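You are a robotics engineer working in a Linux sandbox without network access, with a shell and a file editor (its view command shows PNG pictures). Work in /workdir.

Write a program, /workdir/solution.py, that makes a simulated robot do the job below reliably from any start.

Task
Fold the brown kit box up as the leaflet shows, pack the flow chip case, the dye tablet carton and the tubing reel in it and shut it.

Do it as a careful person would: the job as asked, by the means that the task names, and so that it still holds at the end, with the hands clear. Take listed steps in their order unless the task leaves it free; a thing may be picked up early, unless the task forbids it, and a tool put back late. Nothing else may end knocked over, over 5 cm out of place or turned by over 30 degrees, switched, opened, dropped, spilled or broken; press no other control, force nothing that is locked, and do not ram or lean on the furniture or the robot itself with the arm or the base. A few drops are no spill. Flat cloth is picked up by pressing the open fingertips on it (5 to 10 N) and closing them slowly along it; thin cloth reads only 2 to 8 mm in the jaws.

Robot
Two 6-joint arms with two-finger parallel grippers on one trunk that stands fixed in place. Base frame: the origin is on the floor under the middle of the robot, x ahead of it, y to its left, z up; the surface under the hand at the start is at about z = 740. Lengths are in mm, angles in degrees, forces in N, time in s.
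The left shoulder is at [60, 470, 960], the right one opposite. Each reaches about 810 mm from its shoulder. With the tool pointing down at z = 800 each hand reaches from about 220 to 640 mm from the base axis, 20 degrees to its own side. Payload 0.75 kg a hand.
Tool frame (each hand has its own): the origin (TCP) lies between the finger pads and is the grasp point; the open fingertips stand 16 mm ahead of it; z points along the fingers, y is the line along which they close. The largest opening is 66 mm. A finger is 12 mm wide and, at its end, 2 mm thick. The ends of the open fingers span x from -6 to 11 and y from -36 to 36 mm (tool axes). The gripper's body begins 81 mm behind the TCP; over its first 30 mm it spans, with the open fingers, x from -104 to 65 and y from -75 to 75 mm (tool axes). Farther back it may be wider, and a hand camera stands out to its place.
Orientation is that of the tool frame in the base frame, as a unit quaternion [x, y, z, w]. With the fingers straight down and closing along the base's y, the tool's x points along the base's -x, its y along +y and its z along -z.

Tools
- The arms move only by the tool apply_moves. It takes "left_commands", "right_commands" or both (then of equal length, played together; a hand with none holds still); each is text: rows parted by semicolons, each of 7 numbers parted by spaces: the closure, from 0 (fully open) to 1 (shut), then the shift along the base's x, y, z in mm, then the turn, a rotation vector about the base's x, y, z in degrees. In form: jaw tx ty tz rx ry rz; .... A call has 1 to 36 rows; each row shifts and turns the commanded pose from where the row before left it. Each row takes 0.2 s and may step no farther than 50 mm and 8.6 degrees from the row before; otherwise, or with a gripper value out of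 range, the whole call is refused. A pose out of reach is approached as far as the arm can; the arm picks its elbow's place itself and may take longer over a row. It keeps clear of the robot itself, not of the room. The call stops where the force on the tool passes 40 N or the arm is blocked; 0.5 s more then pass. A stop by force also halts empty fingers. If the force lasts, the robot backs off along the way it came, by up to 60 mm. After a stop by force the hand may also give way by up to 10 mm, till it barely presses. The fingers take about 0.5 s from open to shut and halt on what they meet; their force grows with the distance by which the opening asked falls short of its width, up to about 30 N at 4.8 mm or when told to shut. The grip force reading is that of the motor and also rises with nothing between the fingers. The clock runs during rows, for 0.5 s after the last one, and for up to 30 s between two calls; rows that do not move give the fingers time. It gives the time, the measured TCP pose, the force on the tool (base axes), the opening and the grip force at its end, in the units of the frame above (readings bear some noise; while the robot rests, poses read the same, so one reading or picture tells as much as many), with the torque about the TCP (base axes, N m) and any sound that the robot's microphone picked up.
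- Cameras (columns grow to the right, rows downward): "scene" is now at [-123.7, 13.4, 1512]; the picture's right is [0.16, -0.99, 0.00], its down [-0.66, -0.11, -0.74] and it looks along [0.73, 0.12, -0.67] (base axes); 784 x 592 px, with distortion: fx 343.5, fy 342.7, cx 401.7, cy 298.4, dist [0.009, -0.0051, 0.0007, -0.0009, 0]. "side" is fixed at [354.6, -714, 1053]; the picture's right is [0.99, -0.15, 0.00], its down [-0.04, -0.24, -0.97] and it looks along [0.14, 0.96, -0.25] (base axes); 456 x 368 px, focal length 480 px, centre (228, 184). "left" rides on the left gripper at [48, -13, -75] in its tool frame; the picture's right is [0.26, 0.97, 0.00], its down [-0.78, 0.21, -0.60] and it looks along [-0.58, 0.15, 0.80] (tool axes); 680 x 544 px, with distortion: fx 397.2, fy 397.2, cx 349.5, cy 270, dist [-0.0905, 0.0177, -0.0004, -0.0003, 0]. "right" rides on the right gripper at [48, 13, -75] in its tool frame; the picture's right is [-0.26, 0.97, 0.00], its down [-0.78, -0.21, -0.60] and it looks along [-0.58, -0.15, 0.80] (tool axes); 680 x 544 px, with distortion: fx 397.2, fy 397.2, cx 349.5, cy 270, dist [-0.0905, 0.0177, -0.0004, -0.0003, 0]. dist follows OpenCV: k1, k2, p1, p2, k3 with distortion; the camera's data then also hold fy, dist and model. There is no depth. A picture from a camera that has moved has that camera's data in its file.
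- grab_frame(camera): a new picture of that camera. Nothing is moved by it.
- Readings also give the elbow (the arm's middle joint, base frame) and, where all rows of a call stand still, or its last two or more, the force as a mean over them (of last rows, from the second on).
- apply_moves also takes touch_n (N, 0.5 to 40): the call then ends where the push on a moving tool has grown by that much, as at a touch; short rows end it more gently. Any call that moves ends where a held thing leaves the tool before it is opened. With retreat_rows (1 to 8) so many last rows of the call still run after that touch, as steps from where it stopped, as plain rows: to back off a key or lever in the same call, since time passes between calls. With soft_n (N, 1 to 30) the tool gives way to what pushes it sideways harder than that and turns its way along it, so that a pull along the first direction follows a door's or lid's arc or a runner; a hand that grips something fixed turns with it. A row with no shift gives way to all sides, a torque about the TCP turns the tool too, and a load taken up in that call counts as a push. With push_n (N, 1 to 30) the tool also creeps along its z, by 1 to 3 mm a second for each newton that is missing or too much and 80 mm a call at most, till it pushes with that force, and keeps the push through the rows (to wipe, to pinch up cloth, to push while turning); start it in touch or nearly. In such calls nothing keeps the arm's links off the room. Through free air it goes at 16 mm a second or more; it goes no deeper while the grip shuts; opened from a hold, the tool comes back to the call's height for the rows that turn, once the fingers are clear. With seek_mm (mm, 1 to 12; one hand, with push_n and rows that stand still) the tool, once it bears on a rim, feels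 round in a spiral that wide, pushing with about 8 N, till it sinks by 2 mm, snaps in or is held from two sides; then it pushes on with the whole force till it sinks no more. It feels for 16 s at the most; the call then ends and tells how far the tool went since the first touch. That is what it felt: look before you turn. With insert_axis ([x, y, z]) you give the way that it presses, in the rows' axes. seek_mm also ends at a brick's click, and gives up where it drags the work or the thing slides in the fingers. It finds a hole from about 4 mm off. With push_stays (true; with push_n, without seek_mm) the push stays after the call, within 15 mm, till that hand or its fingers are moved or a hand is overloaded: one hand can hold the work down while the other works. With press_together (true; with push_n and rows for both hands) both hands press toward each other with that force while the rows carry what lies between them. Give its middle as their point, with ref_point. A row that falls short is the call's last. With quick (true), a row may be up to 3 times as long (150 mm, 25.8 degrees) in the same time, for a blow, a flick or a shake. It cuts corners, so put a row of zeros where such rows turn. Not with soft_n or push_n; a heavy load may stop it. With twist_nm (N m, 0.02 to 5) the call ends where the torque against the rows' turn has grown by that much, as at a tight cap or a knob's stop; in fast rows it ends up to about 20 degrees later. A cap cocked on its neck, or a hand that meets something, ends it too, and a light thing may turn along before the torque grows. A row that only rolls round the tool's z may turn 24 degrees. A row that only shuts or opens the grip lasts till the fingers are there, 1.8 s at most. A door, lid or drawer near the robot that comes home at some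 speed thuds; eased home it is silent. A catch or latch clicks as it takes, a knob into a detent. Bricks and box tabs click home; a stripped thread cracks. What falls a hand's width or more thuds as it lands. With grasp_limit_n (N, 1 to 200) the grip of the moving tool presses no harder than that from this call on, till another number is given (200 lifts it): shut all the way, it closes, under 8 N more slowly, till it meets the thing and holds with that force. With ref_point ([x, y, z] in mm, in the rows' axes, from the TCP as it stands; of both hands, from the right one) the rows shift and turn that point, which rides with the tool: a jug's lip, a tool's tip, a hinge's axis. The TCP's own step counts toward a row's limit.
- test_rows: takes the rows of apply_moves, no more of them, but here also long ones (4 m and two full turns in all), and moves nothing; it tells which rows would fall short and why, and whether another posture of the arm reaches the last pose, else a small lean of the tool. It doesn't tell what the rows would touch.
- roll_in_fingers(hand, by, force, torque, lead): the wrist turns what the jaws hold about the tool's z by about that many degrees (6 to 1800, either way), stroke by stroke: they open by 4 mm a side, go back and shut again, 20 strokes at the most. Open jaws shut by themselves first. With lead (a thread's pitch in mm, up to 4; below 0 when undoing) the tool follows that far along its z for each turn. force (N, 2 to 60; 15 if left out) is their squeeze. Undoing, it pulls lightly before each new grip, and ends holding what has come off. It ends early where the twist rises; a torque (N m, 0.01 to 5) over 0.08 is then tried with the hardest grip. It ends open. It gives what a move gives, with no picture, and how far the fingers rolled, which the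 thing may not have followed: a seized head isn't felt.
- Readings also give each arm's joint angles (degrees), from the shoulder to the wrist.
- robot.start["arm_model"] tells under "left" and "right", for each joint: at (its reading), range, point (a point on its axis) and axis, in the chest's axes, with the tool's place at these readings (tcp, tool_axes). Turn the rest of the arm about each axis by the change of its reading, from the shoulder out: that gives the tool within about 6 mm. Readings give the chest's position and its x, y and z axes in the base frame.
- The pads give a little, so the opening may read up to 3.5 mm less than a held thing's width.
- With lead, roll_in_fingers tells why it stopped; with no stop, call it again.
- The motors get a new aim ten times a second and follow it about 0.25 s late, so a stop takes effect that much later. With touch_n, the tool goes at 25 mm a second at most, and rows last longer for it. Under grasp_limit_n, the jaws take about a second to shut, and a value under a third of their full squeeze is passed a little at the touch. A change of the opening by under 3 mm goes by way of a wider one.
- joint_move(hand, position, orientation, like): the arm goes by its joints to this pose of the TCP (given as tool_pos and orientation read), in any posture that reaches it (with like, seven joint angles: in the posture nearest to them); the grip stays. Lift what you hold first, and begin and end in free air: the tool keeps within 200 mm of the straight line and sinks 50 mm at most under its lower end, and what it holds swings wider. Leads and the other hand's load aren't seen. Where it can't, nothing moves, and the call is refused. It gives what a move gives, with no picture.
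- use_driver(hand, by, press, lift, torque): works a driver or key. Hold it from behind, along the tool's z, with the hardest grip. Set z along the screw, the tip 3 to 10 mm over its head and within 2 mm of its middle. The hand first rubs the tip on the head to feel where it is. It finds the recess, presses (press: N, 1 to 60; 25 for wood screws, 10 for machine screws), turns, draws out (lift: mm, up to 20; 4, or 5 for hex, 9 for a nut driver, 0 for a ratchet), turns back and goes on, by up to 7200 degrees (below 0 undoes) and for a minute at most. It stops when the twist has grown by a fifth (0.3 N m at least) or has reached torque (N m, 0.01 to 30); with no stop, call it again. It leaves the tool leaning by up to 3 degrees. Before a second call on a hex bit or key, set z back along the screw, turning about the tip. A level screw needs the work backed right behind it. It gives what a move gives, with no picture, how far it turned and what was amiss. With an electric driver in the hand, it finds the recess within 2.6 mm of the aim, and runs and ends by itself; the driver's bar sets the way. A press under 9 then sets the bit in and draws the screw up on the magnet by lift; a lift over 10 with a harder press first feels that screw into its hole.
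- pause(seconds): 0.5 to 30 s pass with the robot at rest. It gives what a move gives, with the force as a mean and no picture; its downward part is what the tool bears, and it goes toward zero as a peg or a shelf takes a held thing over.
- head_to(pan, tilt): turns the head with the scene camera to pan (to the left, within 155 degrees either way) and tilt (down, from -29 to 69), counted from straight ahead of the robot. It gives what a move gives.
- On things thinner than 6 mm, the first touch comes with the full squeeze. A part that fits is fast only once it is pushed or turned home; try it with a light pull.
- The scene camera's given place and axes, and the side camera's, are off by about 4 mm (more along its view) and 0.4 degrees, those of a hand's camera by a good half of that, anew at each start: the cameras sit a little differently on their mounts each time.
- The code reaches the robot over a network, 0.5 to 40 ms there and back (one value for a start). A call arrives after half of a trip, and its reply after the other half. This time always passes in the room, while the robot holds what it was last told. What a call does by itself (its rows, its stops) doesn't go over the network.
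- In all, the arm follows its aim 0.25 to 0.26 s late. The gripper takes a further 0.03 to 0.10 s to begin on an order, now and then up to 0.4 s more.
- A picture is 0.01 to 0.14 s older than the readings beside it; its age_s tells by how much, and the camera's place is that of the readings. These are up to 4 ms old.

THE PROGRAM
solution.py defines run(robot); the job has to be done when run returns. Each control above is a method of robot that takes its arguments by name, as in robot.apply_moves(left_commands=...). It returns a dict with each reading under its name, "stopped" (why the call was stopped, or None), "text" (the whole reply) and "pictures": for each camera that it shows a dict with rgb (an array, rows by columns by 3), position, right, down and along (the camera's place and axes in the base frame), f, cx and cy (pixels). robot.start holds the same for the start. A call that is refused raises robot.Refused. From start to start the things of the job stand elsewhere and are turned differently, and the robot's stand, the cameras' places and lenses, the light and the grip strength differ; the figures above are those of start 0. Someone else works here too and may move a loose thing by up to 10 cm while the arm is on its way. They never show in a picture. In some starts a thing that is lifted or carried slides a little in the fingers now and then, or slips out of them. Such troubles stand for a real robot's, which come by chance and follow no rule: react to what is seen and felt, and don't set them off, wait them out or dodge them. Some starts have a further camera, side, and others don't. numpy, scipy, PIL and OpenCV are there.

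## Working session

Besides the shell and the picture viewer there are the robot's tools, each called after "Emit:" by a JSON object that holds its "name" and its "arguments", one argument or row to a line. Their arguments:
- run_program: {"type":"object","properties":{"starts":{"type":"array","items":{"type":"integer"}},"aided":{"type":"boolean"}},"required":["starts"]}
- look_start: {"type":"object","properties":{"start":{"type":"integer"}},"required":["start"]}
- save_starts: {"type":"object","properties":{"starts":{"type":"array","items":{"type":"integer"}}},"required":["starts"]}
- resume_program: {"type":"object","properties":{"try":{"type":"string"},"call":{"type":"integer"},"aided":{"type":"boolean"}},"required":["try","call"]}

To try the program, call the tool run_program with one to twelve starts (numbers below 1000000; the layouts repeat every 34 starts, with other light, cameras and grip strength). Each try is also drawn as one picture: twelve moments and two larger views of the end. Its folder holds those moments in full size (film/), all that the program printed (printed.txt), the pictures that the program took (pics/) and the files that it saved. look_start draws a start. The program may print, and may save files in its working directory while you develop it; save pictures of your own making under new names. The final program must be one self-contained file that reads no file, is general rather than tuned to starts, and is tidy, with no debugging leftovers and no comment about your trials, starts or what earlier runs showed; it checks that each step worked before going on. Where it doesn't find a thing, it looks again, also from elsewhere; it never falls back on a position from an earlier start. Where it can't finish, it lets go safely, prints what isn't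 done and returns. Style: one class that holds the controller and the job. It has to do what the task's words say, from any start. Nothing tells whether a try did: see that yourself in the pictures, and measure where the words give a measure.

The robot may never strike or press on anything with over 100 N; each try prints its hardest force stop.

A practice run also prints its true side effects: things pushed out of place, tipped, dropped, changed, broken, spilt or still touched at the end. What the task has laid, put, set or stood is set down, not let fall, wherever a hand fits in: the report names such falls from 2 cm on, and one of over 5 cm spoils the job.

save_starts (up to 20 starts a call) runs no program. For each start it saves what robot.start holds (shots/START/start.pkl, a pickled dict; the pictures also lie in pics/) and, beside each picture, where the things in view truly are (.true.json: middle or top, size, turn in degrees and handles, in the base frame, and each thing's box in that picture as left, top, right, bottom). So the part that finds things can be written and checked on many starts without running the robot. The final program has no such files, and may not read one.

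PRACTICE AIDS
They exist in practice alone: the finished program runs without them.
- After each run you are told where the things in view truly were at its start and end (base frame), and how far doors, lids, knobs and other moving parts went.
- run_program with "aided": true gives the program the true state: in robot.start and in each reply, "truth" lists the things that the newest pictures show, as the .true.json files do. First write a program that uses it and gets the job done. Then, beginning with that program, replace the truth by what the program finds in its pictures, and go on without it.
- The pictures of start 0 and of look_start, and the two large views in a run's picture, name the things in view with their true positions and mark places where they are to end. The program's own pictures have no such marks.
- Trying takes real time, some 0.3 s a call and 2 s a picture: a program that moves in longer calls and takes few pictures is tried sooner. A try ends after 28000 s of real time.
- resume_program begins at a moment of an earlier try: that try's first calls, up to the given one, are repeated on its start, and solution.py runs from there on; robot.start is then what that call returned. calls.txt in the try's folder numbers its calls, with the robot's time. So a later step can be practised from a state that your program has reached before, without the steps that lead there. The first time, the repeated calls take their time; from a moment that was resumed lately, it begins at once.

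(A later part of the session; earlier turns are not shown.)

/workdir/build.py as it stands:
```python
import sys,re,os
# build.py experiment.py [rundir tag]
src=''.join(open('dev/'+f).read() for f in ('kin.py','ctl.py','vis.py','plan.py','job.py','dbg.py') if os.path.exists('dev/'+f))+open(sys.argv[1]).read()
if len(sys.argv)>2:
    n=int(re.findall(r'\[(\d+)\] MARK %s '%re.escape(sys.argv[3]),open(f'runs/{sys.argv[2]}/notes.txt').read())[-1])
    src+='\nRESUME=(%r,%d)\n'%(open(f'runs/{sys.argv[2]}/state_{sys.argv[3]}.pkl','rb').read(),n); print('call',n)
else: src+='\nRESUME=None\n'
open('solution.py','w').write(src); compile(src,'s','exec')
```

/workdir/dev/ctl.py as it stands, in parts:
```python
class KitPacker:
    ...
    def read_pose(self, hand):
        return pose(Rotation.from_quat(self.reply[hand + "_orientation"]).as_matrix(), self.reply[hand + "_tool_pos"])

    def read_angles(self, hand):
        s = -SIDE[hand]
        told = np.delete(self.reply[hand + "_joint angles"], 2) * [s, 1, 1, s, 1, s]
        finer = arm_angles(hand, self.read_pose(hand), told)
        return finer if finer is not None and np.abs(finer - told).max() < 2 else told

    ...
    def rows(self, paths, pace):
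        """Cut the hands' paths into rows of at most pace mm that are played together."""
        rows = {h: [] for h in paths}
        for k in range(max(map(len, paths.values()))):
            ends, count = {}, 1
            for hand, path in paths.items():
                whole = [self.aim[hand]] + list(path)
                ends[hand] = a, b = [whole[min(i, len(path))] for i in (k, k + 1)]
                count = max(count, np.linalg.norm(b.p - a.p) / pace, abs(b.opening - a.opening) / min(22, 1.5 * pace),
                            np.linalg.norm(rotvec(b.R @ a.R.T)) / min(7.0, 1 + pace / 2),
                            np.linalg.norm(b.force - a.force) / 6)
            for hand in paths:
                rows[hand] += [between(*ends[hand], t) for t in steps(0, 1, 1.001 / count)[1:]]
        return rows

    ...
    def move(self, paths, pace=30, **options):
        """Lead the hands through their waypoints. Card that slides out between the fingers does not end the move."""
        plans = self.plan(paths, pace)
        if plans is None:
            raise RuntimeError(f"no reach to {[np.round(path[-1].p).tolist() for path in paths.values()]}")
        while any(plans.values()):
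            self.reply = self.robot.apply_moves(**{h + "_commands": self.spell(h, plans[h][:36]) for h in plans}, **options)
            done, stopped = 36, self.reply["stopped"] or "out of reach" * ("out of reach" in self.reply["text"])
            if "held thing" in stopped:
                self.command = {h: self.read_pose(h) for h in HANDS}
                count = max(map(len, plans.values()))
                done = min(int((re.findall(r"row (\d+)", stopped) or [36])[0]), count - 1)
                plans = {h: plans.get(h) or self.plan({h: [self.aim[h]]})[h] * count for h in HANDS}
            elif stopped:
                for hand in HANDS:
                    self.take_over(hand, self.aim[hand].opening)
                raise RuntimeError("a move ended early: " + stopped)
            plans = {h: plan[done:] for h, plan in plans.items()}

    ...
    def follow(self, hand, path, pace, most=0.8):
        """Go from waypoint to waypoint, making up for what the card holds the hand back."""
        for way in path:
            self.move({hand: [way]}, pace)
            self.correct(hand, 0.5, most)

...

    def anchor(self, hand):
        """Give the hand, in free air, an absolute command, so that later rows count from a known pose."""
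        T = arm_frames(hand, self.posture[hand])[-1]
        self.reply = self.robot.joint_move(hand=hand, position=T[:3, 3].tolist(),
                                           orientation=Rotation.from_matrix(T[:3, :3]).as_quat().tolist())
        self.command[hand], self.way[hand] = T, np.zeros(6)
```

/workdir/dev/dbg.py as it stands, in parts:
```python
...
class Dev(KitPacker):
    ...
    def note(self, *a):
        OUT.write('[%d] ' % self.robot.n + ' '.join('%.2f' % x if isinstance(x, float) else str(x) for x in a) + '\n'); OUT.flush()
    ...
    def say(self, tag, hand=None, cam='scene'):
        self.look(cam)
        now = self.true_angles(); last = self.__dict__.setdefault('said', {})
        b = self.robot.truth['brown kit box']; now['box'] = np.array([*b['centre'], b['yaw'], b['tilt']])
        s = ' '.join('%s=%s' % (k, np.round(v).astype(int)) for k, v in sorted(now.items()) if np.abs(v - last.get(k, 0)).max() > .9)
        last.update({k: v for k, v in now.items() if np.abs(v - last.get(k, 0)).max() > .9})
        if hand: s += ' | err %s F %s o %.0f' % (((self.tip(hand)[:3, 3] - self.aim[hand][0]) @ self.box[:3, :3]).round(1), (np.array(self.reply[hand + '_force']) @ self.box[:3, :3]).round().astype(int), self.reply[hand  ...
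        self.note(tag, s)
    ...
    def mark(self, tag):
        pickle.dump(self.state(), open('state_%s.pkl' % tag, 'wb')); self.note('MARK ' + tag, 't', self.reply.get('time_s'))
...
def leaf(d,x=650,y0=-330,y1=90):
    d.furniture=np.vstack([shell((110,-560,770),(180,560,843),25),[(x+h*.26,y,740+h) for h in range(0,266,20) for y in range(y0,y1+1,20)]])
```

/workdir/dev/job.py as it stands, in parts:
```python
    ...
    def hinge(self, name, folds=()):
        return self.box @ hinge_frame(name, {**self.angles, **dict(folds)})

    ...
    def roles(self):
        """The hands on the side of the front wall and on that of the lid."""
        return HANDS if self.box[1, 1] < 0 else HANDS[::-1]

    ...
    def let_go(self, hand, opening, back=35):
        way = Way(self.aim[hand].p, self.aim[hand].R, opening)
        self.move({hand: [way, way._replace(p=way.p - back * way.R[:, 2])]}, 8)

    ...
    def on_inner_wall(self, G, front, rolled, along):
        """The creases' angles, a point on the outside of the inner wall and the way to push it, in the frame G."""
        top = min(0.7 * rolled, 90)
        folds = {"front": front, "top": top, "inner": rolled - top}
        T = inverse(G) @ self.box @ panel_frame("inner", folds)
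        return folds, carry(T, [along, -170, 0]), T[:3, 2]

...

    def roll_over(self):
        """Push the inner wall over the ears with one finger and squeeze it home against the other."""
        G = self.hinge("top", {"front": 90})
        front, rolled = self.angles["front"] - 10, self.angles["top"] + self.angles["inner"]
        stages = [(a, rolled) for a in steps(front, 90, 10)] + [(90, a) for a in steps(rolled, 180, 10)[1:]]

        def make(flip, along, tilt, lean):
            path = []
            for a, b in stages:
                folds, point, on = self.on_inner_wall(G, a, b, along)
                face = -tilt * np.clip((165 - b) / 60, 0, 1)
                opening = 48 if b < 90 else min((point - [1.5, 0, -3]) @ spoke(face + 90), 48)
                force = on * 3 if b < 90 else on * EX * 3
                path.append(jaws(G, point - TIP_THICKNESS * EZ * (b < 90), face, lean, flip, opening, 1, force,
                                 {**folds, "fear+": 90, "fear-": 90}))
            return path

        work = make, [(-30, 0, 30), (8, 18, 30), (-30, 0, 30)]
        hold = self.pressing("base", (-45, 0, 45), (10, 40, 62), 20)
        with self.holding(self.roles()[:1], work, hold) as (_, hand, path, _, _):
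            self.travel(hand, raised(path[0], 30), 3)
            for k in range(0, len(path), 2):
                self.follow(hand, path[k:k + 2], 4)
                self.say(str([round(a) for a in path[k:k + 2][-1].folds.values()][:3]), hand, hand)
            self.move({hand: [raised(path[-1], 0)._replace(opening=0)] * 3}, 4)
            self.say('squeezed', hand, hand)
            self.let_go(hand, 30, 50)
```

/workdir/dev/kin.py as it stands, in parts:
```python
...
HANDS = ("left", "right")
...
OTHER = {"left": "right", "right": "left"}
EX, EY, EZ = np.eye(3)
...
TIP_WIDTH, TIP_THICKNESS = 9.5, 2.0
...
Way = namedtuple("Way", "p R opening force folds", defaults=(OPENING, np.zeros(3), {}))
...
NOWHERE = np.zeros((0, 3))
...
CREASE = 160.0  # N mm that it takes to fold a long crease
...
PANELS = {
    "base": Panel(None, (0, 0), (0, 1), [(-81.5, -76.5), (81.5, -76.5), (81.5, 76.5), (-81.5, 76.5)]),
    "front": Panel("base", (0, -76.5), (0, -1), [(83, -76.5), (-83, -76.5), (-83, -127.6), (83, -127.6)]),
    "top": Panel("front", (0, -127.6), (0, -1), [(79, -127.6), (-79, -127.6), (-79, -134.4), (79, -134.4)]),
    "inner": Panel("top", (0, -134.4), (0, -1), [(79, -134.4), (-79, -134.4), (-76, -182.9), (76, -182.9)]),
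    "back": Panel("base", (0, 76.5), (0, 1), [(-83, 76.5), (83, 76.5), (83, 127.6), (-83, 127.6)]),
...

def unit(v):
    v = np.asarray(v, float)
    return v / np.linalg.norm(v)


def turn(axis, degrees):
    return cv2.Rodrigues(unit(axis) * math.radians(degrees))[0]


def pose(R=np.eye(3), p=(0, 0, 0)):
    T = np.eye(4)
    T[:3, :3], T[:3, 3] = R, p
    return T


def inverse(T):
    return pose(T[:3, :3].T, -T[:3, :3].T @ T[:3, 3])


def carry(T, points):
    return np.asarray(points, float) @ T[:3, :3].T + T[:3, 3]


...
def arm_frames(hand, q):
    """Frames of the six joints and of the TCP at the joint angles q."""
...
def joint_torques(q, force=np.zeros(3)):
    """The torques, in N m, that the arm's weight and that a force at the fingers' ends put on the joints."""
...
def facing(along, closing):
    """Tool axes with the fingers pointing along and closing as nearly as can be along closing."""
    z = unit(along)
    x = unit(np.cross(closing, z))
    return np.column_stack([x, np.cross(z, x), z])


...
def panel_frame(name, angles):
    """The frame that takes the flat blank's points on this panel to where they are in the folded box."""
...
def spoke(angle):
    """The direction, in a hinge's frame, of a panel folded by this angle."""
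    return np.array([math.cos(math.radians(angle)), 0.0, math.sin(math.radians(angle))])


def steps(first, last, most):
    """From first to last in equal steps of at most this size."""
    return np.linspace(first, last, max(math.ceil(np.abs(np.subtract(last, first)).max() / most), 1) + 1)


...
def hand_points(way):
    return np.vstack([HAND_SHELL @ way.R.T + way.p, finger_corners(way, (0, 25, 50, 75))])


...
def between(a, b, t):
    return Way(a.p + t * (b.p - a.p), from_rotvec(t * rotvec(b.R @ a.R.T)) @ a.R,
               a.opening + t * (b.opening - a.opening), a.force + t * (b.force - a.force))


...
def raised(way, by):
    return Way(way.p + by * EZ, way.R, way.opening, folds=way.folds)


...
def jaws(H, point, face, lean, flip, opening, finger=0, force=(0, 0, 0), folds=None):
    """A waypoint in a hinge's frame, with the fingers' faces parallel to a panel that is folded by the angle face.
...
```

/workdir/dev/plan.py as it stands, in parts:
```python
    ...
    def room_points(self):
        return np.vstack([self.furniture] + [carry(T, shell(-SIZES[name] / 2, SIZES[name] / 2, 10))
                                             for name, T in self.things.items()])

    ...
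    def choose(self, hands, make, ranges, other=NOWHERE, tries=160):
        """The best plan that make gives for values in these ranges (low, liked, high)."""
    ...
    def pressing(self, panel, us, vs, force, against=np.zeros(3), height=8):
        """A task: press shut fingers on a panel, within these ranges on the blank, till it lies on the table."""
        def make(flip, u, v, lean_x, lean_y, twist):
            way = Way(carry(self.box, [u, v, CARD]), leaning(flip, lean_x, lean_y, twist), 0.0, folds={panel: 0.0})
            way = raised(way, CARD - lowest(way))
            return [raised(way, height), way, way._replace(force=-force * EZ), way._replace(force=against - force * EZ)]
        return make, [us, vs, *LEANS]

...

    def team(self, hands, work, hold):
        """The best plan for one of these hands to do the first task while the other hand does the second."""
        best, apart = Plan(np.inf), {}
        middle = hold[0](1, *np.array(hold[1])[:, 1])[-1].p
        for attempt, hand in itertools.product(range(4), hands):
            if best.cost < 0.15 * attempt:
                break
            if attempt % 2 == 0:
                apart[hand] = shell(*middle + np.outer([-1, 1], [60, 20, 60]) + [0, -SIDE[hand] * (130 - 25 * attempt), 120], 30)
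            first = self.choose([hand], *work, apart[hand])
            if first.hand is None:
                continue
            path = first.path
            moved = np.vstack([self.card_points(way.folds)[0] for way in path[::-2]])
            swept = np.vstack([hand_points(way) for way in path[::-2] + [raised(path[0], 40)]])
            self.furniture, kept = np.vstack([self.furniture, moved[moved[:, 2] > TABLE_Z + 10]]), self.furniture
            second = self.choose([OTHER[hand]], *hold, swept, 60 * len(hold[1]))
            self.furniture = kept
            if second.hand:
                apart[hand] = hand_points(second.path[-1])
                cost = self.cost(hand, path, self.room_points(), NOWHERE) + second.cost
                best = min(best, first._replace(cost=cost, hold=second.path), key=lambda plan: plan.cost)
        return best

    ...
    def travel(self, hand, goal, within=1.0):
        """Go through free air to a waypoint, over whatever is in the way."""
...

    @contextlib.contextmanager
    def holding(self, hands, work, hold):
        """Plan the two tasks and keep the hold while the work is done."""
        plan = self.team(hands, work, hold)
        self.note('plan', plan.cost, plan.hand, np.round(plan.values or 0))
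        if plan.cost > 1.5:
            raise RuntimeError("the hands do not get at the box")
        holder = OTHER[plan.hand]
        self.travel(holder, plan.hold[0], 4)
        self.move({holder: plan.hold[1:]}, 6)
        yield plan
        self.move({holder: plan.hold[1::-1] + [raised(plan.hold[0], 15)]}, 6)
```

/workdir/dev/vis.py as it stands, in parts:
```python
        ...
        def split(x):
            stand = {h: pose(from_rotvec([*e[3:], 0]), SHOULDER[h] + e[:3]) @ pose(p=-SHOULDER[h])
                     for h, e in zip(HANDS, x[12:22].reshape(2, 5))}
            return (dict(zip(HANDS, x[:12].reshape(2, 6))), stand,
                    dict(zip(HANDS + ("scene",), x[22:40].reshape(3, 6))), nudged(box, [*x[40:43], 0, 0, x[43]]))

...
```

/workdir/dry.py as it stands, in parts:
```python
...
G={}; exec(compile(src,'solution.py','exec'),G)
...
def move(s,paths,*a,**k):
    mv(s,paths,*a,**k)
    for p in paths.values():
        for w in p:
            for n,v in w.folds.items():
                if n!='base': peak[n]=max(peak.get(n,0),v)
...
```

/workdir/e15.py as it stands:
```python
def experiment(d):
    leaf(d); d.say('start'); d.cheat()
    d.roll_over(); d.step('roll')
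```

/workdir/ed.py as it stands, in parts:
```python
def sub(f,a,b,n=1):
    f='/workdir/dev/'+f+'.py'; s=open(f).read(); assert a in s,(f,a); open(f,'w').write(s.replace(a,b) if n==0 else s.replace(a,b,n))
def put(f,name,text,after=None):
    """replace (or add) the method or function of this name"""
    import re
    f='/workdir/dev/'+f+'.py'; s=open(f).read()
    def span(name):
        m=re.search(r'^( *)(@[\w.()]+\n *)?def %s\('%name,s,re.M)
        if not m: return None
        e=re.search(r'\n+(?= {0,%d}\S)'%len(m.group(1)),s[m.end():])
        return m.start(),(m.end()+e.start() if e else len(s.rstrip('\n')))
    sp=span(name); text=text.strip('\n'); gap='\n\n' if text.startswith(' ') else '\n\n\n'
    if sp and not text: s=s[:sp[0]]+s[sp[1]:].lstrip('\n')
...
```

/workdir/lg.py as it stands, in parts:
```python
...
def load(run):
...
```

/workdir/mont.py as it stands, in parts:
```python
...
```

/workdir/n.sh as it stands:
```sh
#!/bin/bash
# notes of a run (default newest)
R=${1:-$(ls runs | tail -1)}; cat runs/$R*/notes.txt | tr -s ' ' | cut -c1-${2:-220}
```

```bash
cd /workdir && ./n.sh | tail -14
```

```text
[275] [60, 7, 3] front=61 inner=3 top=12 | err [ 0.3 0.5 -2.6] F [ 1 -2 0] o 49
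[278] [80, 7, 3] fear-=87 front=77 top=13 | err [ 0.9 -0.4 -1.9] F [ 0 -3 1] o 49
[281] [90, 14, 6] fear+=91 fear-=92 front=90 inner=4 top=15 | err [ 0.8 0.8 -1.4] F [ 2 -4 0] o 49
[284] [90, 28, 12] fear+=96 fear-=93 inner=11 side-=82 top=25 | err [-0. -1.1 0.1] F [ 3 -5 3] o 49
[287] [90, 42, 18] fear+=100 fear-=96 inner=12 top=43 | err [ 0.1 -0.1 -0. ] F [ 1 -4 4] o 49
[290] [90, 56, 24] fear+=102 fear-=99 front=91 inner=16 side-=83 top=58 | err [-0.1 0.3 1.9] F [ 2 -3 6] o 49
[293] [90, 70, 30] fear+=97 fear-=97 inner=30 side+=86 side-=85 top=65 | err [-0.3 -1.5 2.3] F [ 3 -6 11] o 43
[297] [90, 84, 36] fear+=93 fear-=93 front=90 inner=68 top=61 | err [-2.3 -3.2 -2.4] F [ 2 -3 -1] o 37
[302] [90, 90, 50] box=[ 403 9 741 -173 0] inner=80 lid=17 top=58 | err [-3.5 1.4 6.7] F [ 2 -7 9] o 29
[307] [90, 90, 70] box=[ 404 8 741 -174 0] fear+=89 fear-=89 front=88 inner=96 side+=87 side-=87 top=57 | err [-2.8 4.9 9. ] F [ 0 -2 1] o 23
[311] [90, 90, 90] front=90 inner=116 side+=88 side-=88 top=59 | err [-1.1 5.8 10.7] F [ 0 -2 -2] o 11
[313] squeezed box=[ 405 8 741 -174 0] inner=120 | err [-1. 4.9 11.2] F [ 0 -2 2] o 8
[320] => roll box=[ 404 10 742 -174 0] fear+=88 fear-=86 front=52 inner=66 side+=85 side-=83 top=34
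[320] MARK roll t 699.00
```

```bash
cd /workdir && python3 - <<'E'
import sys; sys.path.insert(0,'/workdir')
from ed import *
sub('plan','def team(self, hands, work, hold):','def team(self, hands, work, hold, avoid=NOWHERE):')
sub('plan','*work, apart[hand])','*work, np.vstack([apart[hand], avoid]))')
sub('plan','self.room_points(), NOWHERE) + second.cost','self.room_points(), avoid) + second.cost')
put('plan','holding','''
    @contextlib.contextmanager
    def holding(self, plan):
        """Keep the plan's hold while its work is done."""
        self.note('plan', plan.cost, plan.hand, np.round(plan.values or 0))
        if plan.cost > 1.5:
            raise RuntimeError("the hands do not get at the box")
        holder = OTHER[plan.hand]
        self.travel(holder, plan.hold[0], 4)
        self.move({holder: plan.hold[1:]}, 6)
        yield plan
        self.move({holder: plan.hold[1::-1] + [raised(plan.hold[0], 15)]}, 6)
''')
import re
s=open('/workdir/dev/job.py').read()
s=re.sub(r'self\.holding\((.*)\) as',r'self.holding(self.team(\1)) as',s)
open('/workdir/dev/job.py','w').write(s)
sub('job','top = min(0.7 * rolled, 90)','top = min(0.75 * rolled, 65)')
put('job','roll_over','''
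    def roll_over(self):
        """Push the inner wall over the ears with one finger, squeeze it against the other and press its tabs home."""
        G, (hand, other) = self.hinge("top", {"front": 90}), self.roles()
        front, rolled = self.angles["front"] - 12, self.angles["top"] + self.angles["inner"]
        stages = [(a, rolled) for a in steps(front, 90, 10)] + [(90, a) for a in steps(rolled, 180, 10)[1:]]

        def roll(flip, along, tilt, lean):
            path = []
            for a, b in stages:
                folds, point, on = self.on_inner_wall(G, a, b, along)
                face = -tilt * np.clip((165 - b) / 60, 0, 1)
                opening = 48 if b < 90 else min((point - [1.5, 0, -4]) @ spoke(face + 90), 48)
                force = on * 3 if b < 90 else (on[0] * 3 - 2) * EX
                path.append(jaws(G, point - TIP_THICKNESS * EZ * (b < 90), face, lean, flip, opening, 1, force,
                                 {**folds, "fear+": 90, "fear-": 90}))
            return path

        def press(flip, along, tilt, lean):
            R = G[:3, :3] @ turn(EZ, lean) @ turn(EY, tilt) @ facing(-EX, flip * EY)
            way = Way(carry(G, [2, along, 4]), R, 0.0, folds=FRONT_DONE)
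            return [raised(way, 15), way]

        presses = [self.choose([other], press, [np.sort([s * 50, s * 66, s * 70]), (-12, 0, 12), (-30, 0, 30)]) for s in (1, -1)]
        work, hold = (roll, [(-40, 0, 40), (8, 18, 30), (-30, 0, 30)]), self.pressing("base", (-45, 0, 45), (10, 40, 62), 20)
        plan, top = min(((self.team([hand], work, hold, hand_points(top.path[-1])), top) for top in presses if top.hand),
                        key=lambda both: both[0].cost + both[1].cost)
        with self.holding(plan):
            self.travel(hand, raised(plan.path[0], 30), 3)
            for k in range(0, len(plan.path), 4):
                self.follow(hand, plan.path[k:k + 4], 4, 1.2)
                self.say(str([round(a) for a in plan.path[k:k + 4][-1].folds.values()][:3]), hand, hand)
        self.travel(other, top.path[0], 1.5)
        for force in (0, 5, 10, 15, 20, 25):
            self.move({other: [top.path[1]._replace(force=-force * EZ)]}, 4)
            self.say('press %d' % force, other, hand)
        self.move({other: top.path[::-1] + [raised(top.path[0], 20)]}, 6)
        self.say('left', hand, hand)
        self.let_go(hand, 30, 50)
''')
sub('kin','def unit(v):','FRONT_DONE = dict.fromkeys(("side+", "side-", "fear+", "fear-", "front", "top", "inner"), 90.0)\n\n\ndef unit(v):')
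E
python3 build.py e15.py 033_start2 front; python3 dry.py 033_start2
```

```text
call 265
[265] plan 0.45 left [ -1. -40.  20. -17.]
[292] step roll 7.70
```

Emit:
{"name": "resume_program", "arguments": {
  "try": "033_start2",
  "call": 265,
  "aided": true
}}

```text
start 2: the program ran to its end; ended at 736 s after 72 calls; force stops 0; side effects: none; picture: runs/035_start2/film.png
truly, at the start (base frame, mm): brown kit box middle [409.0, 7.0, 741.0], turned -174.0 degrees; flow chip case middle [539.0, 295.0, 749.0], turned 75.0 degrees; brown kit box inside top [409.0, 6.0, 743.0], turned -174.0 degrees; dye tablet carton middle [351.0, 259.0, 749.0], turned 76.0 degrees; tubing reel middle [324.0, -370.0, 749.0], turned -8.0 degrees; brown kit box right back ear middle [312.0, -105.0, 741.0], turned to 0.0 degrees (shut 90.0, open 0.0); brown kit box right lid wing middle [333.0, -204.0, 741.0], turned to 0.0 degrees (shut 90.0, open 0.0); brown kit box back wall middle [419.0, -95.0, 741.0], turned to -0.0 degrees (shut 90.0, open 0.0); brown kit box lid middle [429.0, -191.0, 741.0], turned to 0.0 degrees (shut 90.0, open 0.0); brown kit box right side middle [302.0, -4.0, 741.0], turned to -0.0 degrees (shut 90.0, open 0.0); brown kit box inner wall middle [393.0, 166.0, 741.0], turned to -0.0 degrees (shut 90.0, open 0.0); brown kit box lid flap middle [438.0, -283.0, 741.0], turned to 0.0 degrees (shut 90.0, open 0.0); brown kit box wall top middle [395.0, 138.0, 741.0], turned to -0.0 degrees (shut 90.0, open 0.0); brown kit box left back ear middle [525.0, -83.0, 741.0], turned to 0.0 degrees (shut 90.0, open 0.0); brown kit box left lid wing middle [525.0, -185.0, 741.0], turned to 0.0 degrees (shut 90.0, open 0.0); brown kit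 box front wall middle [398.0, 109.0, 741.0], turned to -0.0 degrees (shut 90.0, open 0.0)
truly, at the end (base frame, mm): brown kit box middle [439.0, 68.0, 742.0], turned -174.0 degrees; flow chip case middle [539.0, 295.0, 749.0], turned 75.0 degrees; brown kit box inside top [439.0, 67.0, 743.0], turned -174.0 degrees; dye tablet carton middle [351.0, 259.0, 749.0], turned 76.0 degrees; tubing reel middle [324.0, -370.0, 749.0], turned -8.0 degrees; brown kit box lid flap middle [469.0, -210.0, 801.0], turned to 0.9 degrees (shut 90.0, open 0.0); brown kit box wall top middle [427.0, 176.0, 785.0], turned to 35.8 degrees (shut 90.0, open 0.0); brown kit box inner wall middle [430.0, 153.0, 797.0], turned to 71.2 degrees (shut 90.0, open 0.0); brown kit box front wall middle [429.0, 160.0, 762.0], turned to 51.6 degrees (shut 90.0, open 0.0); brown kit box right front ear middle [377.0, 137.0, 770.0], turned to 86.7 degrees (shut 90.0, open 0.0); brown kit box right lid wing middle [364.0, -138.0, 769.0], turned to 0.2 degrees (shut 90.0, open 0.0); brown kit box left front ear middle [486.0, 149.0, 771.0], turned to 85.5 degrees (shut 90.0, open 0.0); brown kit box lid middle [460.0, -125.0, 767.0], turned to 21.2 degrees (shut 90.0, open 0.0); brown kit box left lid wing middle [556.0, -118.0, 769.0], turned to 0.2 degrees (shut 90.0, open 0.0); brown kit box right side middle [356.0, 60.0, 767.0], turned to 84.7 degrees (shut 90.0, open 0.0); brown kit box left side middle [523.0, 77.0, 767.0], turned to 82.4 degrees (shut 90.0, open 0.0)
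truly, parts that move: brown kit box right back ear turns from 90 (shut) to 0 (open) degrees: 0 at the start, -5.7 to 0 on the way, -5.6 at the end; brown kit box right lid wing turns from 90 (shut) to 0 (open) degrees: 0 at the start, 0 to 0.2 on the way, 0.2 at the end; brown kit box back wall turns from 90 (shut) to 0 (open) degrees: -0 at the start, -1.2 to 1 on the way, -0.1 at the end; brown kit box lid turns from 90 (shut) to 0 (open) degrees: 0 at the start, 0 to 21.2 on the way, 21.2 at the end; brown kit box right side turns from 90 (shut) to 0 (open) degrees: -0 at the start, -0 to 88.3 on the way, 84.7 at the end; brown kit box inner wall turns from 90 (shut) to 0 (open) degrees: -0 at the start, -0 to 120.4 on the way, 71.2 at the end; brown kit box lid flap turns from 90 (shut) to 0 (open) degrees: 0 at the start, 0 to 1 on the way, 0.9 at the end; brown kit box wall top turns from 90 (shut) to 0 (open) degrees: -0 at the start, -0 to 69 on the way, 35.8 at the end
```

```bash
cd /workdir && ./n.sh | tail -18
```

```text
[266] start 
[266] plan 0.53 left [ -1. -40. 24. -20.]
[274] [55, 8, 3] box=[ 401 11 741 -172 0] front=59 top=10 | err [ 1.2 1.5 -0.8] F [ 2 -2 0] o 48
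[279] [90, 8, 3] fear+=89 fear-=89 front=86 inner=4 side-=82 top=13 | err [ 0. -0.2 -0.4] F [ 2 -3 1] o 48
[284] [90, 38, 13] fear+=98 fear-=95 front=91 inner=13 top=34 | err [-0.2 -0.3 0.3] F [ 3 -4 5] o 48
[289] [90, 65, 25] fear-=98 inner=29 side-=84 top=61 | err [-0.1 -1.7 -0.9] F [ 3 -4 7] o 44
[294] [90, 65, 65] box=[ 401 11 741 -173 0] fear+=92 fear-=92 front=90 inner=81 side+=86 side-=86 top=60 | err [-1.6 -2.1 -4.4] F [ 3 -8 5] o 32
[303] [90, 65, 105] box=[ 404 9 741 -173 0] fear+=90 fear-=90 inner=110 lid=18 top=52 | err [1.1 6.8 9.2] F [0 0 4] o 17
[306] [90, 65, 115] box=[ 403 9 741 -173 0] inner=116 side+=88 side-=88 top=54 | err [ 1.3 6.4 11.7] F [ 3 2 -1] o 12
[314] press 0 box=[ 411 13 742 -171 0] inner=120 top=49 | err [-4.5 -7.9 19.1] F [-1 -1 1] o 0
[316] press 5 | err [-2.2 -3.7 7.8] F [2 2 0] o 0
[318] press 10 | err [-1. -2.4 4.4] F [-2 -2 5] o 0
[323] press 15 box=[ 413 16 742 -170 0] inner=117 lid=19 top=57 | err [-0.7 -0.5 4. ] F [0 0 5] o 0
[326] press 20 back=-1 box=[ 413 17 742 -169 0] | err [-0.3 -0.5 3.8] F [-1 0 14] o 0
[328] press 25 inner=107 top=69 | err [-0.3 0.3 2.7] F [-1 -1 18] o 0
[331] left back=0 box=[ 413 17 741 -169 0] inner=110 top=66 | err [-4.4 -2.6 1.7] F [ 2 -3 2] o 12
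[337] => roll box=[ 439 68 742 -174 0] fear+=87 fear-=86 front=52 inner=71 lid=21 side+=85 side-=82 top=36
[337] MARK roll t 735.50
```

```bash
cd /workdir && P=runs/035_start2/pics; python3 mont.py /tmp/m.png 3 0.6 $(ls $P/*left.png | sed -n '5p;7p;13p'); python3 - <<'E'
exec(open('/workdir/lg.py').read().split("if __name__")[0])
_,s,l=load('035')
for n,(k,kw,r) in enumerate(l,266):
    if 'right_force' in r and 287<n<333: print(n,list(kw)[0][:1],[x.split()[0] for x in kw.get('left_commands','-').split(';')][:3],r['left_finger_force'],r['left_opening'],(r['stopped'] or '')[8:30],r['time_s'])
E
```

```text
288 l ['0.310', '0.348'] 1.1 43.7  671.8
290 l ['0.369', '0.390'] 5.0 42.9  673.3
291 l ['0.411', '0.432'] 5.9 37.2  674.3
292 l ['0.450', '0.468'] 3.9 33.1  675.3
293 l ['0.488', '0.509'] 6.0 31.9  676.8
295 l ['0.532', '0.554'] 5.5 28.9  678.5
296 l ['0.579', '0.604'] 1.4 30.0 in row 2 (left hand):  679.7
297 l ['0.604'] 0.8 29.3 in row 1 (left hand):  680.5
298 l ['0.604'] 5.0 27.7  681.8
299 l ['0.631', '0.657'] 1.6 22.0 in row 2 (left hand):  682.9
300 l ['0.657'] 5.2 21.7  684.2
301 l ['0.730'] 0.9 18.6 in row 1 (left hand):  685.3
302 l ['0.730'] 5.0 17.1  686.5
304 l ['0.777', '0.823'] 1.8 12.5 in row 2 (left hand):  687.8
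305 l ['0.823'] 2.1 12.5  689.0
307 r ['-'] 4.6 11.0  692.3
308 r ['-'] 4.5 12.2  700.3
309 r ['-'] 5.2 12.2  703.0
310 r ['-'] 4.5 12.2  703.8
311 r ['-'] 4.6 12.2  704.5
312 r ['-'] 4.1 12.2  705.3
313 r ['-'] 4.1 12.2  706.6
315 r ['-'] 4.2 12.2  707.4
317 r ['-'] 4.0 12.2  708.2
319 r ['-'] 4.1 13.7 in row 1 (left hand):  709.4
320 l ['0.823'] 3.0 13.3 in row 1 (left hand):  710.7
321 l ['0.823'] 1.1 14.8 in row 1 (left hand):  711.8
322 l ['0.823'] 3.3 11.8  712.6
324 r ['-'] 4.1 12.9 in row 1 (left hand):  713.4
325 l ['0.823'] 2.2 12.2  714.2
327 r ['-'] 1.2 11.8  715.0
329 r ['-'] 1.9 12.2 in row 1 (left hand):  715.8
330 l ['0.823', '0.823', '0.823'] 1.7 12.2  718.5
332 l ['0.684', '0.545', '0.545'] 0.2 33.1  721.5
```

View /tmp/m.png

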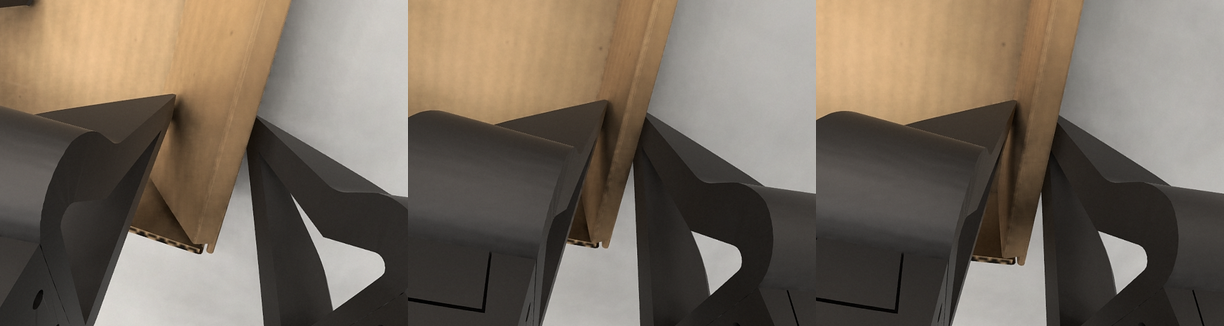

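```bash
cd /workdir && python3 - <<'E'
import sys; sys.path.insert(0,'/workdir')
from ed import *
put('job','on_inner_wall','')
put('job','roll_over','''
    def roll_over(self):
        """Push the inner wall over the ears and wipe it down with one finger, then squeeze it home against the other."""
        G, opening = self.hinge("top", {"front": 90}), 30
        front, rolled = self.angles["front"] - 12, min(self.angles["top"] + self.angles["inner"], 80)
        stages = [(a, rolled) for a in steps(front, 90, 12)] + [(90, a) for a in steps(rolled, 150, 9)[1:]]

        def roll(flip, along, tilt, lean):
            path = []
            for a, b in stages:
                top, radius = min(0.75 * b, 85), np.interp(b, (45, 90, 115, 135, 150), (35, 15, 19, 28, 40))
                folds = {"fear+": 90, "fear-": 90, "front": a, "top": top, "inner": b - top}
                T = inverse(G) @ self.box @ panel_frame("inner", folds)
                point = carry(T, [along, PANELS["inner"].crease[1] - radius, 0]) - TIP_THICKNESS * EZ * (b < 80)
                force = T[:3, :3] @ [0, -0.4 * (b > 100), 1] * CREASE / radius * min(b / 50, 1)
                path.append(jaws(G, point, -tilt * np.clip((140 - b) / 40, 0, 1), lean, flip, opening, 1, force, folds))
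            return path + [jaws(G, -38 * EX + 3.4 * EZ + (point @ EY) * EY, 0, lean, flip, 0.0, folds=FRONT_DONE)]

        work, hold = (roll, [(-30, 0, 30), (8, 18, 30), (-30, 0, 30)]), self.pressing("base", (-45, 0, 45), (10, 40, 62), 20)
        with self.holding(self.team(self.roles()[:1], work, hold)) as (_, hand, path, _, _):
            self.travel(hand, raised(path[0], 30), 3)
            self.follow(hand, path[:-10], 5, 1.2)
            for way in path[-10:-1]:
                self.follow(hand, [way], 4, 1.2)
                self.say(str([round(a) for a in way.folds.values()][2:]), hand, hand)
            self.move({hand: [between(*path[-2:], t)._replace(opening=0) for t in steps(0, 1, 0.25)] + path[-1:] * 3}, 30, grasp_limit_n=10)
            self.say('squeezed', hand, hand)
            self.move({hand: path[-1:] * 3}, 30, grasp_limit_n=200)
            self.say('hard', hand, hand)
            self.move({hand: [path[-1]._replace(opening=16)] * 3}, 30)
            self.say('eased', hand, hand)
            self.let_go(hand, 60, 50)
''')
put('ctl','anchor','''
    def anchor(self, hand):
        """Command the hand to where it is, so that later rows count from a known pose."""
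        q = self.read_angles(hand)
        T = arm_frames(hand, q + self.lead[hand][2] * joint_torques(q)[0] + self.lead[hand][3])[-1]
        self.reply = self.robot.joint_move(hand=hand, position=T[:3, 3].tolist(),
                                           orientation=Rotation.from_matrix(T[:3, :3]).as_quat().tolist())
        self.command[hand], self.way[hand] = T, np.zeros(6)
''')
sub('ctl','''                self.command = {h: self.read_pose(h) for h in HANDS}
''','''                self.note('stop', stopped[:30])
                for hand in HANDS:
                    self.anchor(hand)
''')
sub('ctl','abs(b.opening - a.opening) / min(22, 1.5 * pace)','abs(b.opening - a.opening) / (1.5 * pace)')
E
python3 build.py e15.py 033_start2 front; python3 dry.py 033_start2
```

```text
call 265
[265] plan 0.20 left [-1.  0. 18.  0.]
[287] step roll 3.53
```

Emit:
{"name": "resume_program", "arguments": {
  "try": "033_start2",
  "call": 265,
  "aided": true
}}

```text
start 2: the program ran to its end; ended at 673 s after 34 calls; force stops 1, the hardest at 42 N; side effects: kitbox is still touched; kitbox roll is still touched; kitbox inner is still touched; picture: runs/036_start2/film.png
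truly, at the start (base frame, mm): brown kit box middle [409.0, 7.0, 741.0], turned -174.0 degrees; flow chip case middle [539.0, 295.0, 749.0], turned 75.0 degrees; brown kit box inside top [409.0, 6.0, 743.0], turned -174.0 degrees; dye tablet carton middle [351.0, 259.0, 749.0], turned 76.0 degrees; tubing reel middle [324.0, -370.0, 749.0], turned -8.0 degrees; brown kit box right back ear middle [312.0, -105.0, 741.0], turned to 0.0 degrees (shut 90.0, open 0.0); brown kit box right lid wing middle [333.0, -204.0, 741.0], turned to 0.0 degrees (shut 90.0, open 0.0); brown kit box back wall middle [419.0, -95.0, 741.0], turned to -0.0 degrees (shut 90.0, open 0.0); brown kit box lid middle [429.0, -191.0, 741.0], turned to 0.0 degrees (shut 90.0, open 0.0); brown kit box right side middle [302.0, -4.0, 741.0], turned to -0.0 degrees (shut 90.0, open 0.0); brown kit box inner wall middle [393.0, 166.0, 741.0], turned to -0.0 degrees (shut 90.0, open 0.0); brown kit box lid flap middle [438.0, -283.0, 741.0], turned to 0.0 degrees (shut 90.0, open 0.0); brown kit box wall top middle [395.0, 138.0, 741.0], turned to -0.0 degrees (shut 90.0, open 0.0); brown kit box left back ear middle [525.0, -83.0, 741.0], turned to 0.0 degrees (shut 90.0, open 0.0); brown kit box left lid wing middle [525.0, -185.0, 741.0], turned to 0.0 degrees (shut 90.0, open 0.0); brown kit box front wall middle [398.0, 109.0, 741.0], turned to -0.0 degrees (shut 90.0, open 0.0)
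truly, at the end (base frame, mm): brown kit box middle [401.0, 12.0, 741.0], turned -172.0 degrees; flow chip case middle [539.0, 295.0, 749.0], turned 75.0 degrees; brown kit box inside top [401.0, 10.0, 743.0], turned -172.0 degrees; dye tablet carton middle [351.0, 259.0, 749.0], turned 76.0 degrees; tubing reel middle [324.0, -370.0, 749.0], turned -8.0 degrees; brown kit box wall top middle [391.0, 84.0, 794.0], turned to 72.5 degrees (shut 90.0, open 0.0); brown kit box inner wall middle [395.0, 56.0, 794.0], turned to 17.0 degrees (shut 90.0, open 0.0); brown kit box front wall middle [390.0, 87.0, 767.0], turned to 90.8 degrees (shut 90.0, open 0.0); brown kit box back wall middle [415.0, -90.0, 741.0], turned to 0.1 degrees (shut 90.0, open 0.0); brown kit box right back ear middle [329.0, -100.0, 767.0], turned to -5.6 degrees (shut 90.0, open 0.0); brown kit box right front ear middle [338.0, 73.0, 769.0], turned to 98.6 degrees (shut 90.0, open 0.0); brown kit box left front ear middle [445.0, 87.0, 769.0], turned to 98.6 degrees (shut 90.0, open 0.0); brown kit box right side middle [318.0, 1.0, 767.0], turned to 86.3 degrees (shut 90.0, open 0.0); brown kit box left side middle [483.0, 23.0, 767.0], turned to 86.3 degrees (shut 90.0, open 0.0); brown kit box left back ear middle [497.0, -78.0, 767.0], turned to -0.9 degrees (shut 90.0, open 0.0); brown kit box lid middle [427.0, -183.0, 762.0], turned to 16.7 degrees (shut 90.0, open 0.0)
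truly, parts that move: brown kit box right back ear turns from 90 (shut) to 0 (open) degrees: 0 at the start, -5.7 to 0 on the way, -5.6 at the end; brown kit box right lid wing turns from 90 (shut) to 0 (open) degrees: 0 at the start, 0 to 0.2 on the way, 0.2 at the end; brown kit box back wall turns from 90 (shut) to 0 (open) degrees: -0 at the start, -0 to 0.2 on the way, 0.1 at the end; brown kit box lid turns from 90 (shut) to 0 (open) degrees: 0 at the start, 0 to 16.7 on the way, 16.7 at the end; brown kit box right side turns from 90 (shut) to 0 (open) degrees: -0 at the start, -0 to 86.3 on the way, 86.3 at the end; brown kit box inner wall turns from 90 (shut) to 0 (open) degrees: -0 at the start, -0 to 17 on the way, 17 at the end; brown kit box lid flap turns from 90 (shut) to 0 (open) degrees: 0 at the start, 0 to 1 on the way, 1 at the end; brown kit box wall top turns from 90 (shut) to 0 (open) degrees: -0 at the start, -0 to 72.5 on the way, 72.5 at the end
EXCEPTION
```

```bash
cd /workdir && ./n.sh | tail -22
```

```text
[266] start 
[266] plan 0.19 left [ 1. 0. 18. 0.]
[286] [90, 60, 20] box=[ 401 12 741 -172 0] fear+=89 fear-=90 front=84 inner=13 side-=84 top=67 | err [1.2 1.2 3.5] F [ 1 0 12] o 31
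[288] [90, 67, 22] inner=10 top=68 | err [1.1 4.6 7. ] F [ 1 0 20] o 30
[290] [90, 73, 24] | err [ 1. 3.3 10.2] F [ 4 -1 24] o 30
[292] [90, 80, 27] fear+=95 fear-=95 front=88 inner=8 top=69 | err [ 1. 5.3 12.5] F [ 5 -3 27] o 30
[294] [90, 85, 30] fear+=98 fear-=98 front=90 inner=9 side-=85 | err [ 0.9 6.7 14.5] F [ 5 -1 26] o 30
[296] [90, 85, 39] fear+=99 fear-=99 front=91 inner=11 side+=86 top=71 | err [ 0.8 6.1 16.7] F [ 9 -4 30] o 30
[298] [90, 85, 48] inner=15 side-=86 | err [ 0.6 5.6 20.4] F [ 9 -6 31] o 30
[299] EXC RuntimeError('a move ended early: stopped in row 2 (left hand): the force on the tool passed its limit at 42 N (the readings are from after the stop); [('move', 434), ('move', 1049), ('follow', 473), ('roll_ove
```

```bash
cd /workdir && P=runs/036_start2/pics; python3 mont.py /tmp/m.png 3 0.6 $(ls $P/*left.png | sed -n '1p;3p;7p')
```

```text
(no output)
```

View /tmp/m.png

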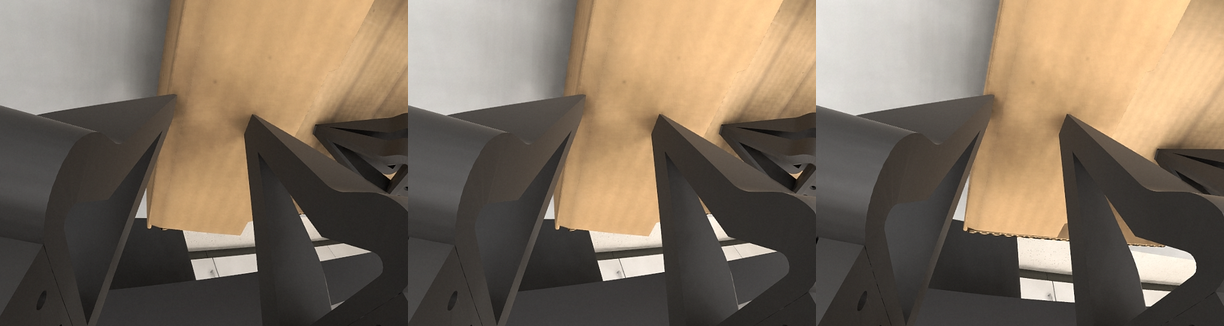

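```bash
cd /workdir && python3 - <<'E'
import sys; sys.path.insert(0,'/workdir')
from ed import *
put('job','roll_over','''
    def roll_over(self):
        """Push the inner wall over the ears and wipe it down with one finger, then squeeze it home against the other."""
        G = self.hinge("top", {"front": 90})
        front, rolled = self.angles["front"] - 12, min(self.angles["top"] + self.angles["inner"], 80)
        stages = ([(a, rolled, 35) for a in steps(front, 90, 12)] + [(90, a, 35) for a in steps(rolled, 100, 10)[1:]]
                  + [(90, 108, 20), (90, 120, 23), (90, 131, 27), (90, 141, 33), (90, 149, 40)])

        def roll(flip, along, tilt, lean):
            path = []
            for a, b, radius in stages:
                top = min(0.7 * b, 80)
                folds = {"fear+": 90, "fear-": 90, "front": a, "top": top, "inner": b - top}
                T = inverse(G) @ self.box @ panel_frame("inner", folds)
                point = carry(T, [along, PANELS["inner"].crease[1] - radius, 0]) - TIP_THICKNESS * EZ * (b < 80)
                force = T[:3, 2] * CREASE / radius * min(b / 50, 1) if b < 90 else -EX * CREASE / radius
                face = -tilt * np.clip((149 - b) / 40, 0, 1)
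                path.append(jaws(G, point, face, lean, flip, 48 if b <= 100 else 30, 1, force, folds))
            return path + [jaws(G, -38 * EX + 3.4 * EZ + (point @ EY) * EY, 0, lean, flip, 0.0, folds=FRONT_DONE)]

        work, hold = (roll, [(-30, 0, 30), (14, 20, 30), (-30, 0, 30)]), self.pressing("base", (-45, 0, 45), (10, 40, 62), 20)
        with self.holding(self.team(self.roles()[:1], work, hold)) as (_, hand, path, _, _):
            self.travel(hand, raised(path[0], 30), 3)
            self.follow(hand, path[:-7], 5, 1.0)
            for way in path[-7:-1]:
                self.follow(hand, [way], 4, 1.0)
                self.say(str([round(a) for a in way.folds.values()][2:]), hand, hand)
            self.move({hand: [between(*path[-2:], t)._replace(opening=0) for t in steps(0, 1, 0.25)] + path[-1:] * 3}, 30, grasp_limit_n=10)
            self.say('squeezed', hand, hand)
            self.mark('sq')
            self.move({hand: path[-1:] * 3}, 30, grasp_limit_n=200)
            self.say('hard', hand, hand)
            self.move({hand: [path[-1]._replace(opening=16)] * 3}, 30)
            self.say('eased', hand, hand)
            self.let_go(hand, 60, 50)
''')
E
python3 build.py e15.py 033_start2 front; python3 dry.py 033_start2
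```

```text
call 265
[265] plan 0.18 left [ 1.  0. 20.  0.]
[278] MARK sq t 666.00
[286] step roll 2.74
```

Emit:
{"name": "resume_program", "arguments": {
  "try": "033_start2",
  "call": 265,
  "aided": true
}}

```text
start 2: the program ran to its end; ended at 695 s after 50 calls; force stops 0; side effects: none; picture: runs/037_start2/film.png
truly, at the start (base frame, mm): brown kit box middle [409.0, 7.0, 741.0], turned -174.0 degrees; flow chip case middle [539.0, 295.0, 749.0], turned 75.0 degrees; brown kit box inside top [409.0, 6.0, 743.0], turned -174.0 degrees; dye tablet carton middle [351.0, 259.0, 749.0], turned 76.0 degrees; tubing reel middle [324.0, -370.0, 749.0], turned -8.0 degrees; brown kit box right back ear middle [312.0, -105.0, 741.0], turned to 0.0 degrees (shut 90.0, open 0.0); brown kit box right lid wing middle [333.0, -204.0, 741.0], turned to 0.0 degrees (shut 90.0, open 0.0); brown kit box back wall middle [419.0, -95.0, 741.0], turned to -0.0 degrees (shut 90.0, open 0.0); brown kit box lid middle [429.0, -191.0, 741.0], turned to 0.0 degrees (shut 90.0, open 0.0); brown kit box right side middle [302.0, -4.0, 741.0], turned to -0.0 degrees (shut 90.0, open 0.0); brown kit box inner wall middle [393.0, 166.0, 741.0], turned to -0.0 degrees (shut 90.0, open 0.0); brown kit box lid flap middle [438.0, -283.0, 741.0], turned to 0.0 degrees (shut 90.0, open 0.0); brown kit box wall top middle [395.0, 138.0, 741.0], turned to -0.0 degrees (shut 90.0, open 0.0); brown kit box left back ear middle [525.0, -83.0, 741.0], turned to 0.0 degrees (shut 90.0, open 0.0); brown kit box left lid wing middle [525.0, -185.0, 741.0], turned to 0.0 degrees (shut 90.0, open 0.0); brown kit box front wall middle [398.0, 109.0, 741.0], turned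 to -0.0 degrees (shut 90.0, open 0.0)
truly, at the end (base frame, mm): brown kit box middle [400.0, 10.0, 742.0], turned -172.0 degrees; flow chip case middle [539.0, 295.0, 749.0], turned 75.0 degrees; brown kit box inside top [400.0, 8.0, 743.0], turned -172.0 degrees; dye tablet carton middle [351.0, 259.0, 749.0], turned 76.0 degrees; tubing reel middle [324.0, -370.0, 749.0], turned -8.0 degrees; brown kit box lid flap middle [438.0, -271.0, 791.0], turned to 1.0 degrees (shut 90.0, open 0.0); brown kit box right lid wing middle [331.0, -200.0, 764.0], turned to 0.2 degrees (shut 90.0, open 0.0); brown kit box lid middle [426.0, -184.0, 763.0], turned to 17.4 degrees (shut 90.0, open 0.0); brown kit box wall top middle [385.0, 116.0, 785.0], turned to 57.0 degrees (shut 90.0, open 0.0); brown kit box left lid wing middle [522.0, -174.0, 764.0], turned to 0.2 degrees (shut 90.0, open 0.0); brown kit box inner wall middle [388.0, 95.0, 803.0], turned to 35.6 degrees (shut 90.0, open 0.0); brown kit box right back ear middle [328.0, -102.0, 767.0], turned to -5.6 degrees (shut 90.0, open 0.0); brown kit box front wall middle [387.0, 102.0, 762.0], turned to 51.7 degrees (shut 90.0, open 0.0); brown kit box left front ear middle [445.0, 92.0, 771.0], turned to 85.5 degrees (shut 90.0, open 0.0); brown kit box right front ear middle [336.0, 77.0, 770.0], turned to 87.0 degrees (shut 90.0, open 0.0); brown kit box back wall middle [414.0, -91.0, 742.0], turned to -0.0 degrees (shut 90.0, open 0.0)
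truly, parts that move: brown kit box right back ear turns from 90 (shut) to 0 (open) degrees: 0 at the start, -5.7 to 0 on the way, -5.6 at the end; brown kit box right lid wing turns from 90 (shut) to 0 (open) degrees: 0 at the start, 0 to 0.2 on the way, 0.2 at the end; brown kit box back wall turns from 90 (shut) to 0 (open) degrees: -0 at the start, -0 to 0.7 on the way, -0 at the end; brown kit box lid turns from 90 (shut) to 0 (open) degrees: 0 at the start, 0 to 17.4 on the way, 17.4 at the end; brown kit box right side turns from 90 (shut) to 0 (open) degrees: -0 at the start, -0 to 90.2 on the way, 84.7 at the end; brown kit box inner wall turns from 90 (shut) to 0 (open) degrees: -0 at the start, -0 to 68.3 on the way, 35.6 at the end; brown kit box lid flap turns from 90 (shut) to 0 (open) degrees: 0 at the start, 0 to 1 on the way, 1 at the end; brown kit box wall top turns from 90 (shut) to 0 (open) degrees: -0 at the start, -0 to 97.6 on the way, 57 at the end
```

```bash
cd /workdir && ./n.sh | tail -22
```

```text
[266] start 
[266] plan 0.16 left [-1. 0. 20. 0.]
[286] [90, 70, 30] box=[ 400 12 741 -172 0] fear+=97 fear-=97 front=91 inner=26 lid=17 side+=88 side-=88 top=75 | err [ 0.2 -1.2 -0.9] F [-1 0 5] o 49
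[287] stop stopped in row 3 (left hand): 
[290] stop stopped in row 1 (left hand): 
[294] [90, 76, 32] box=[ 401 11 741 -172 0] fear+=90 fear-=90 front=87 inner=18 side+=90 side-=90 top=96 | err [ 0.5 0.3 -4.4] F [-3 6 2] o 31
[296] [90, 80, 40] inner=21 | err [ 1.5 -2.5 0.9] F [ 0 -2 5] o 30
[298] [90, 80, 51] inner=28 top=98 | err [1.1 0.4 2.2] F [ 1 -3 8] o 30
[300] [90, 80, 61] inner=39 | err [1.2 0.7 1.4] F [ 0 -1 6] o 31
[302] [90, 80, 69] front=88 inner=49 | err [1.5 0.8 1.1] F [ 1 -3 5] o 30
[304] squeezed inner=63 | err [1.4 6.9 3.9] F [-1 6 0] o 22
[304] MARK sq t 672.60
[306] hard inner=68 top=93 | err [1.4 6.6 4. ] F [-1 5 0] o 20
[308] eased | err [1.4 6.6 4. ] F [-1 5 0] o 20
[315] => roll box=[ 400 10 742 -172 0] fear+=87 fear-=86 front=52 inner=36 side+=85 side-=82 top=57
[315] MARK roll t 694.90
```

```bash
cd /workdir && cat > e16.py <<'E'
def experiment(d):
    leaf(d); hand='left'; d.say('start',hand,hand)
    G=d.hinge('top',{'front':90}); w=d.aim[hand]
    for h in HANDS: d.move({h:[d.aim[h]]})
    def tilted(a,up=0):
        R=turn(G[:3,1],a); c=carry(G,[-5,0,-1.5]); return w._replace(p=c+R@(w.p-c)+up*EZ+G[:3,2]*3,R=R@w.R)
    for a,up in ((5,1),(10,2),(15,3),(20,3),(10,2),(0,0),(-8,-2),(-15,-4),(0,-4)):
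        d.move({hand:[tilted(a,up)]},5,grasp_limit_n=200); d.say('t%d'%a,hand,hand)
    d.move({hand:[w._replace(opening=18)]*3}); d.say('eased',hand,hand)
E
python3 build.py e16.py 037_start2 sq
```

```text
call 304
```

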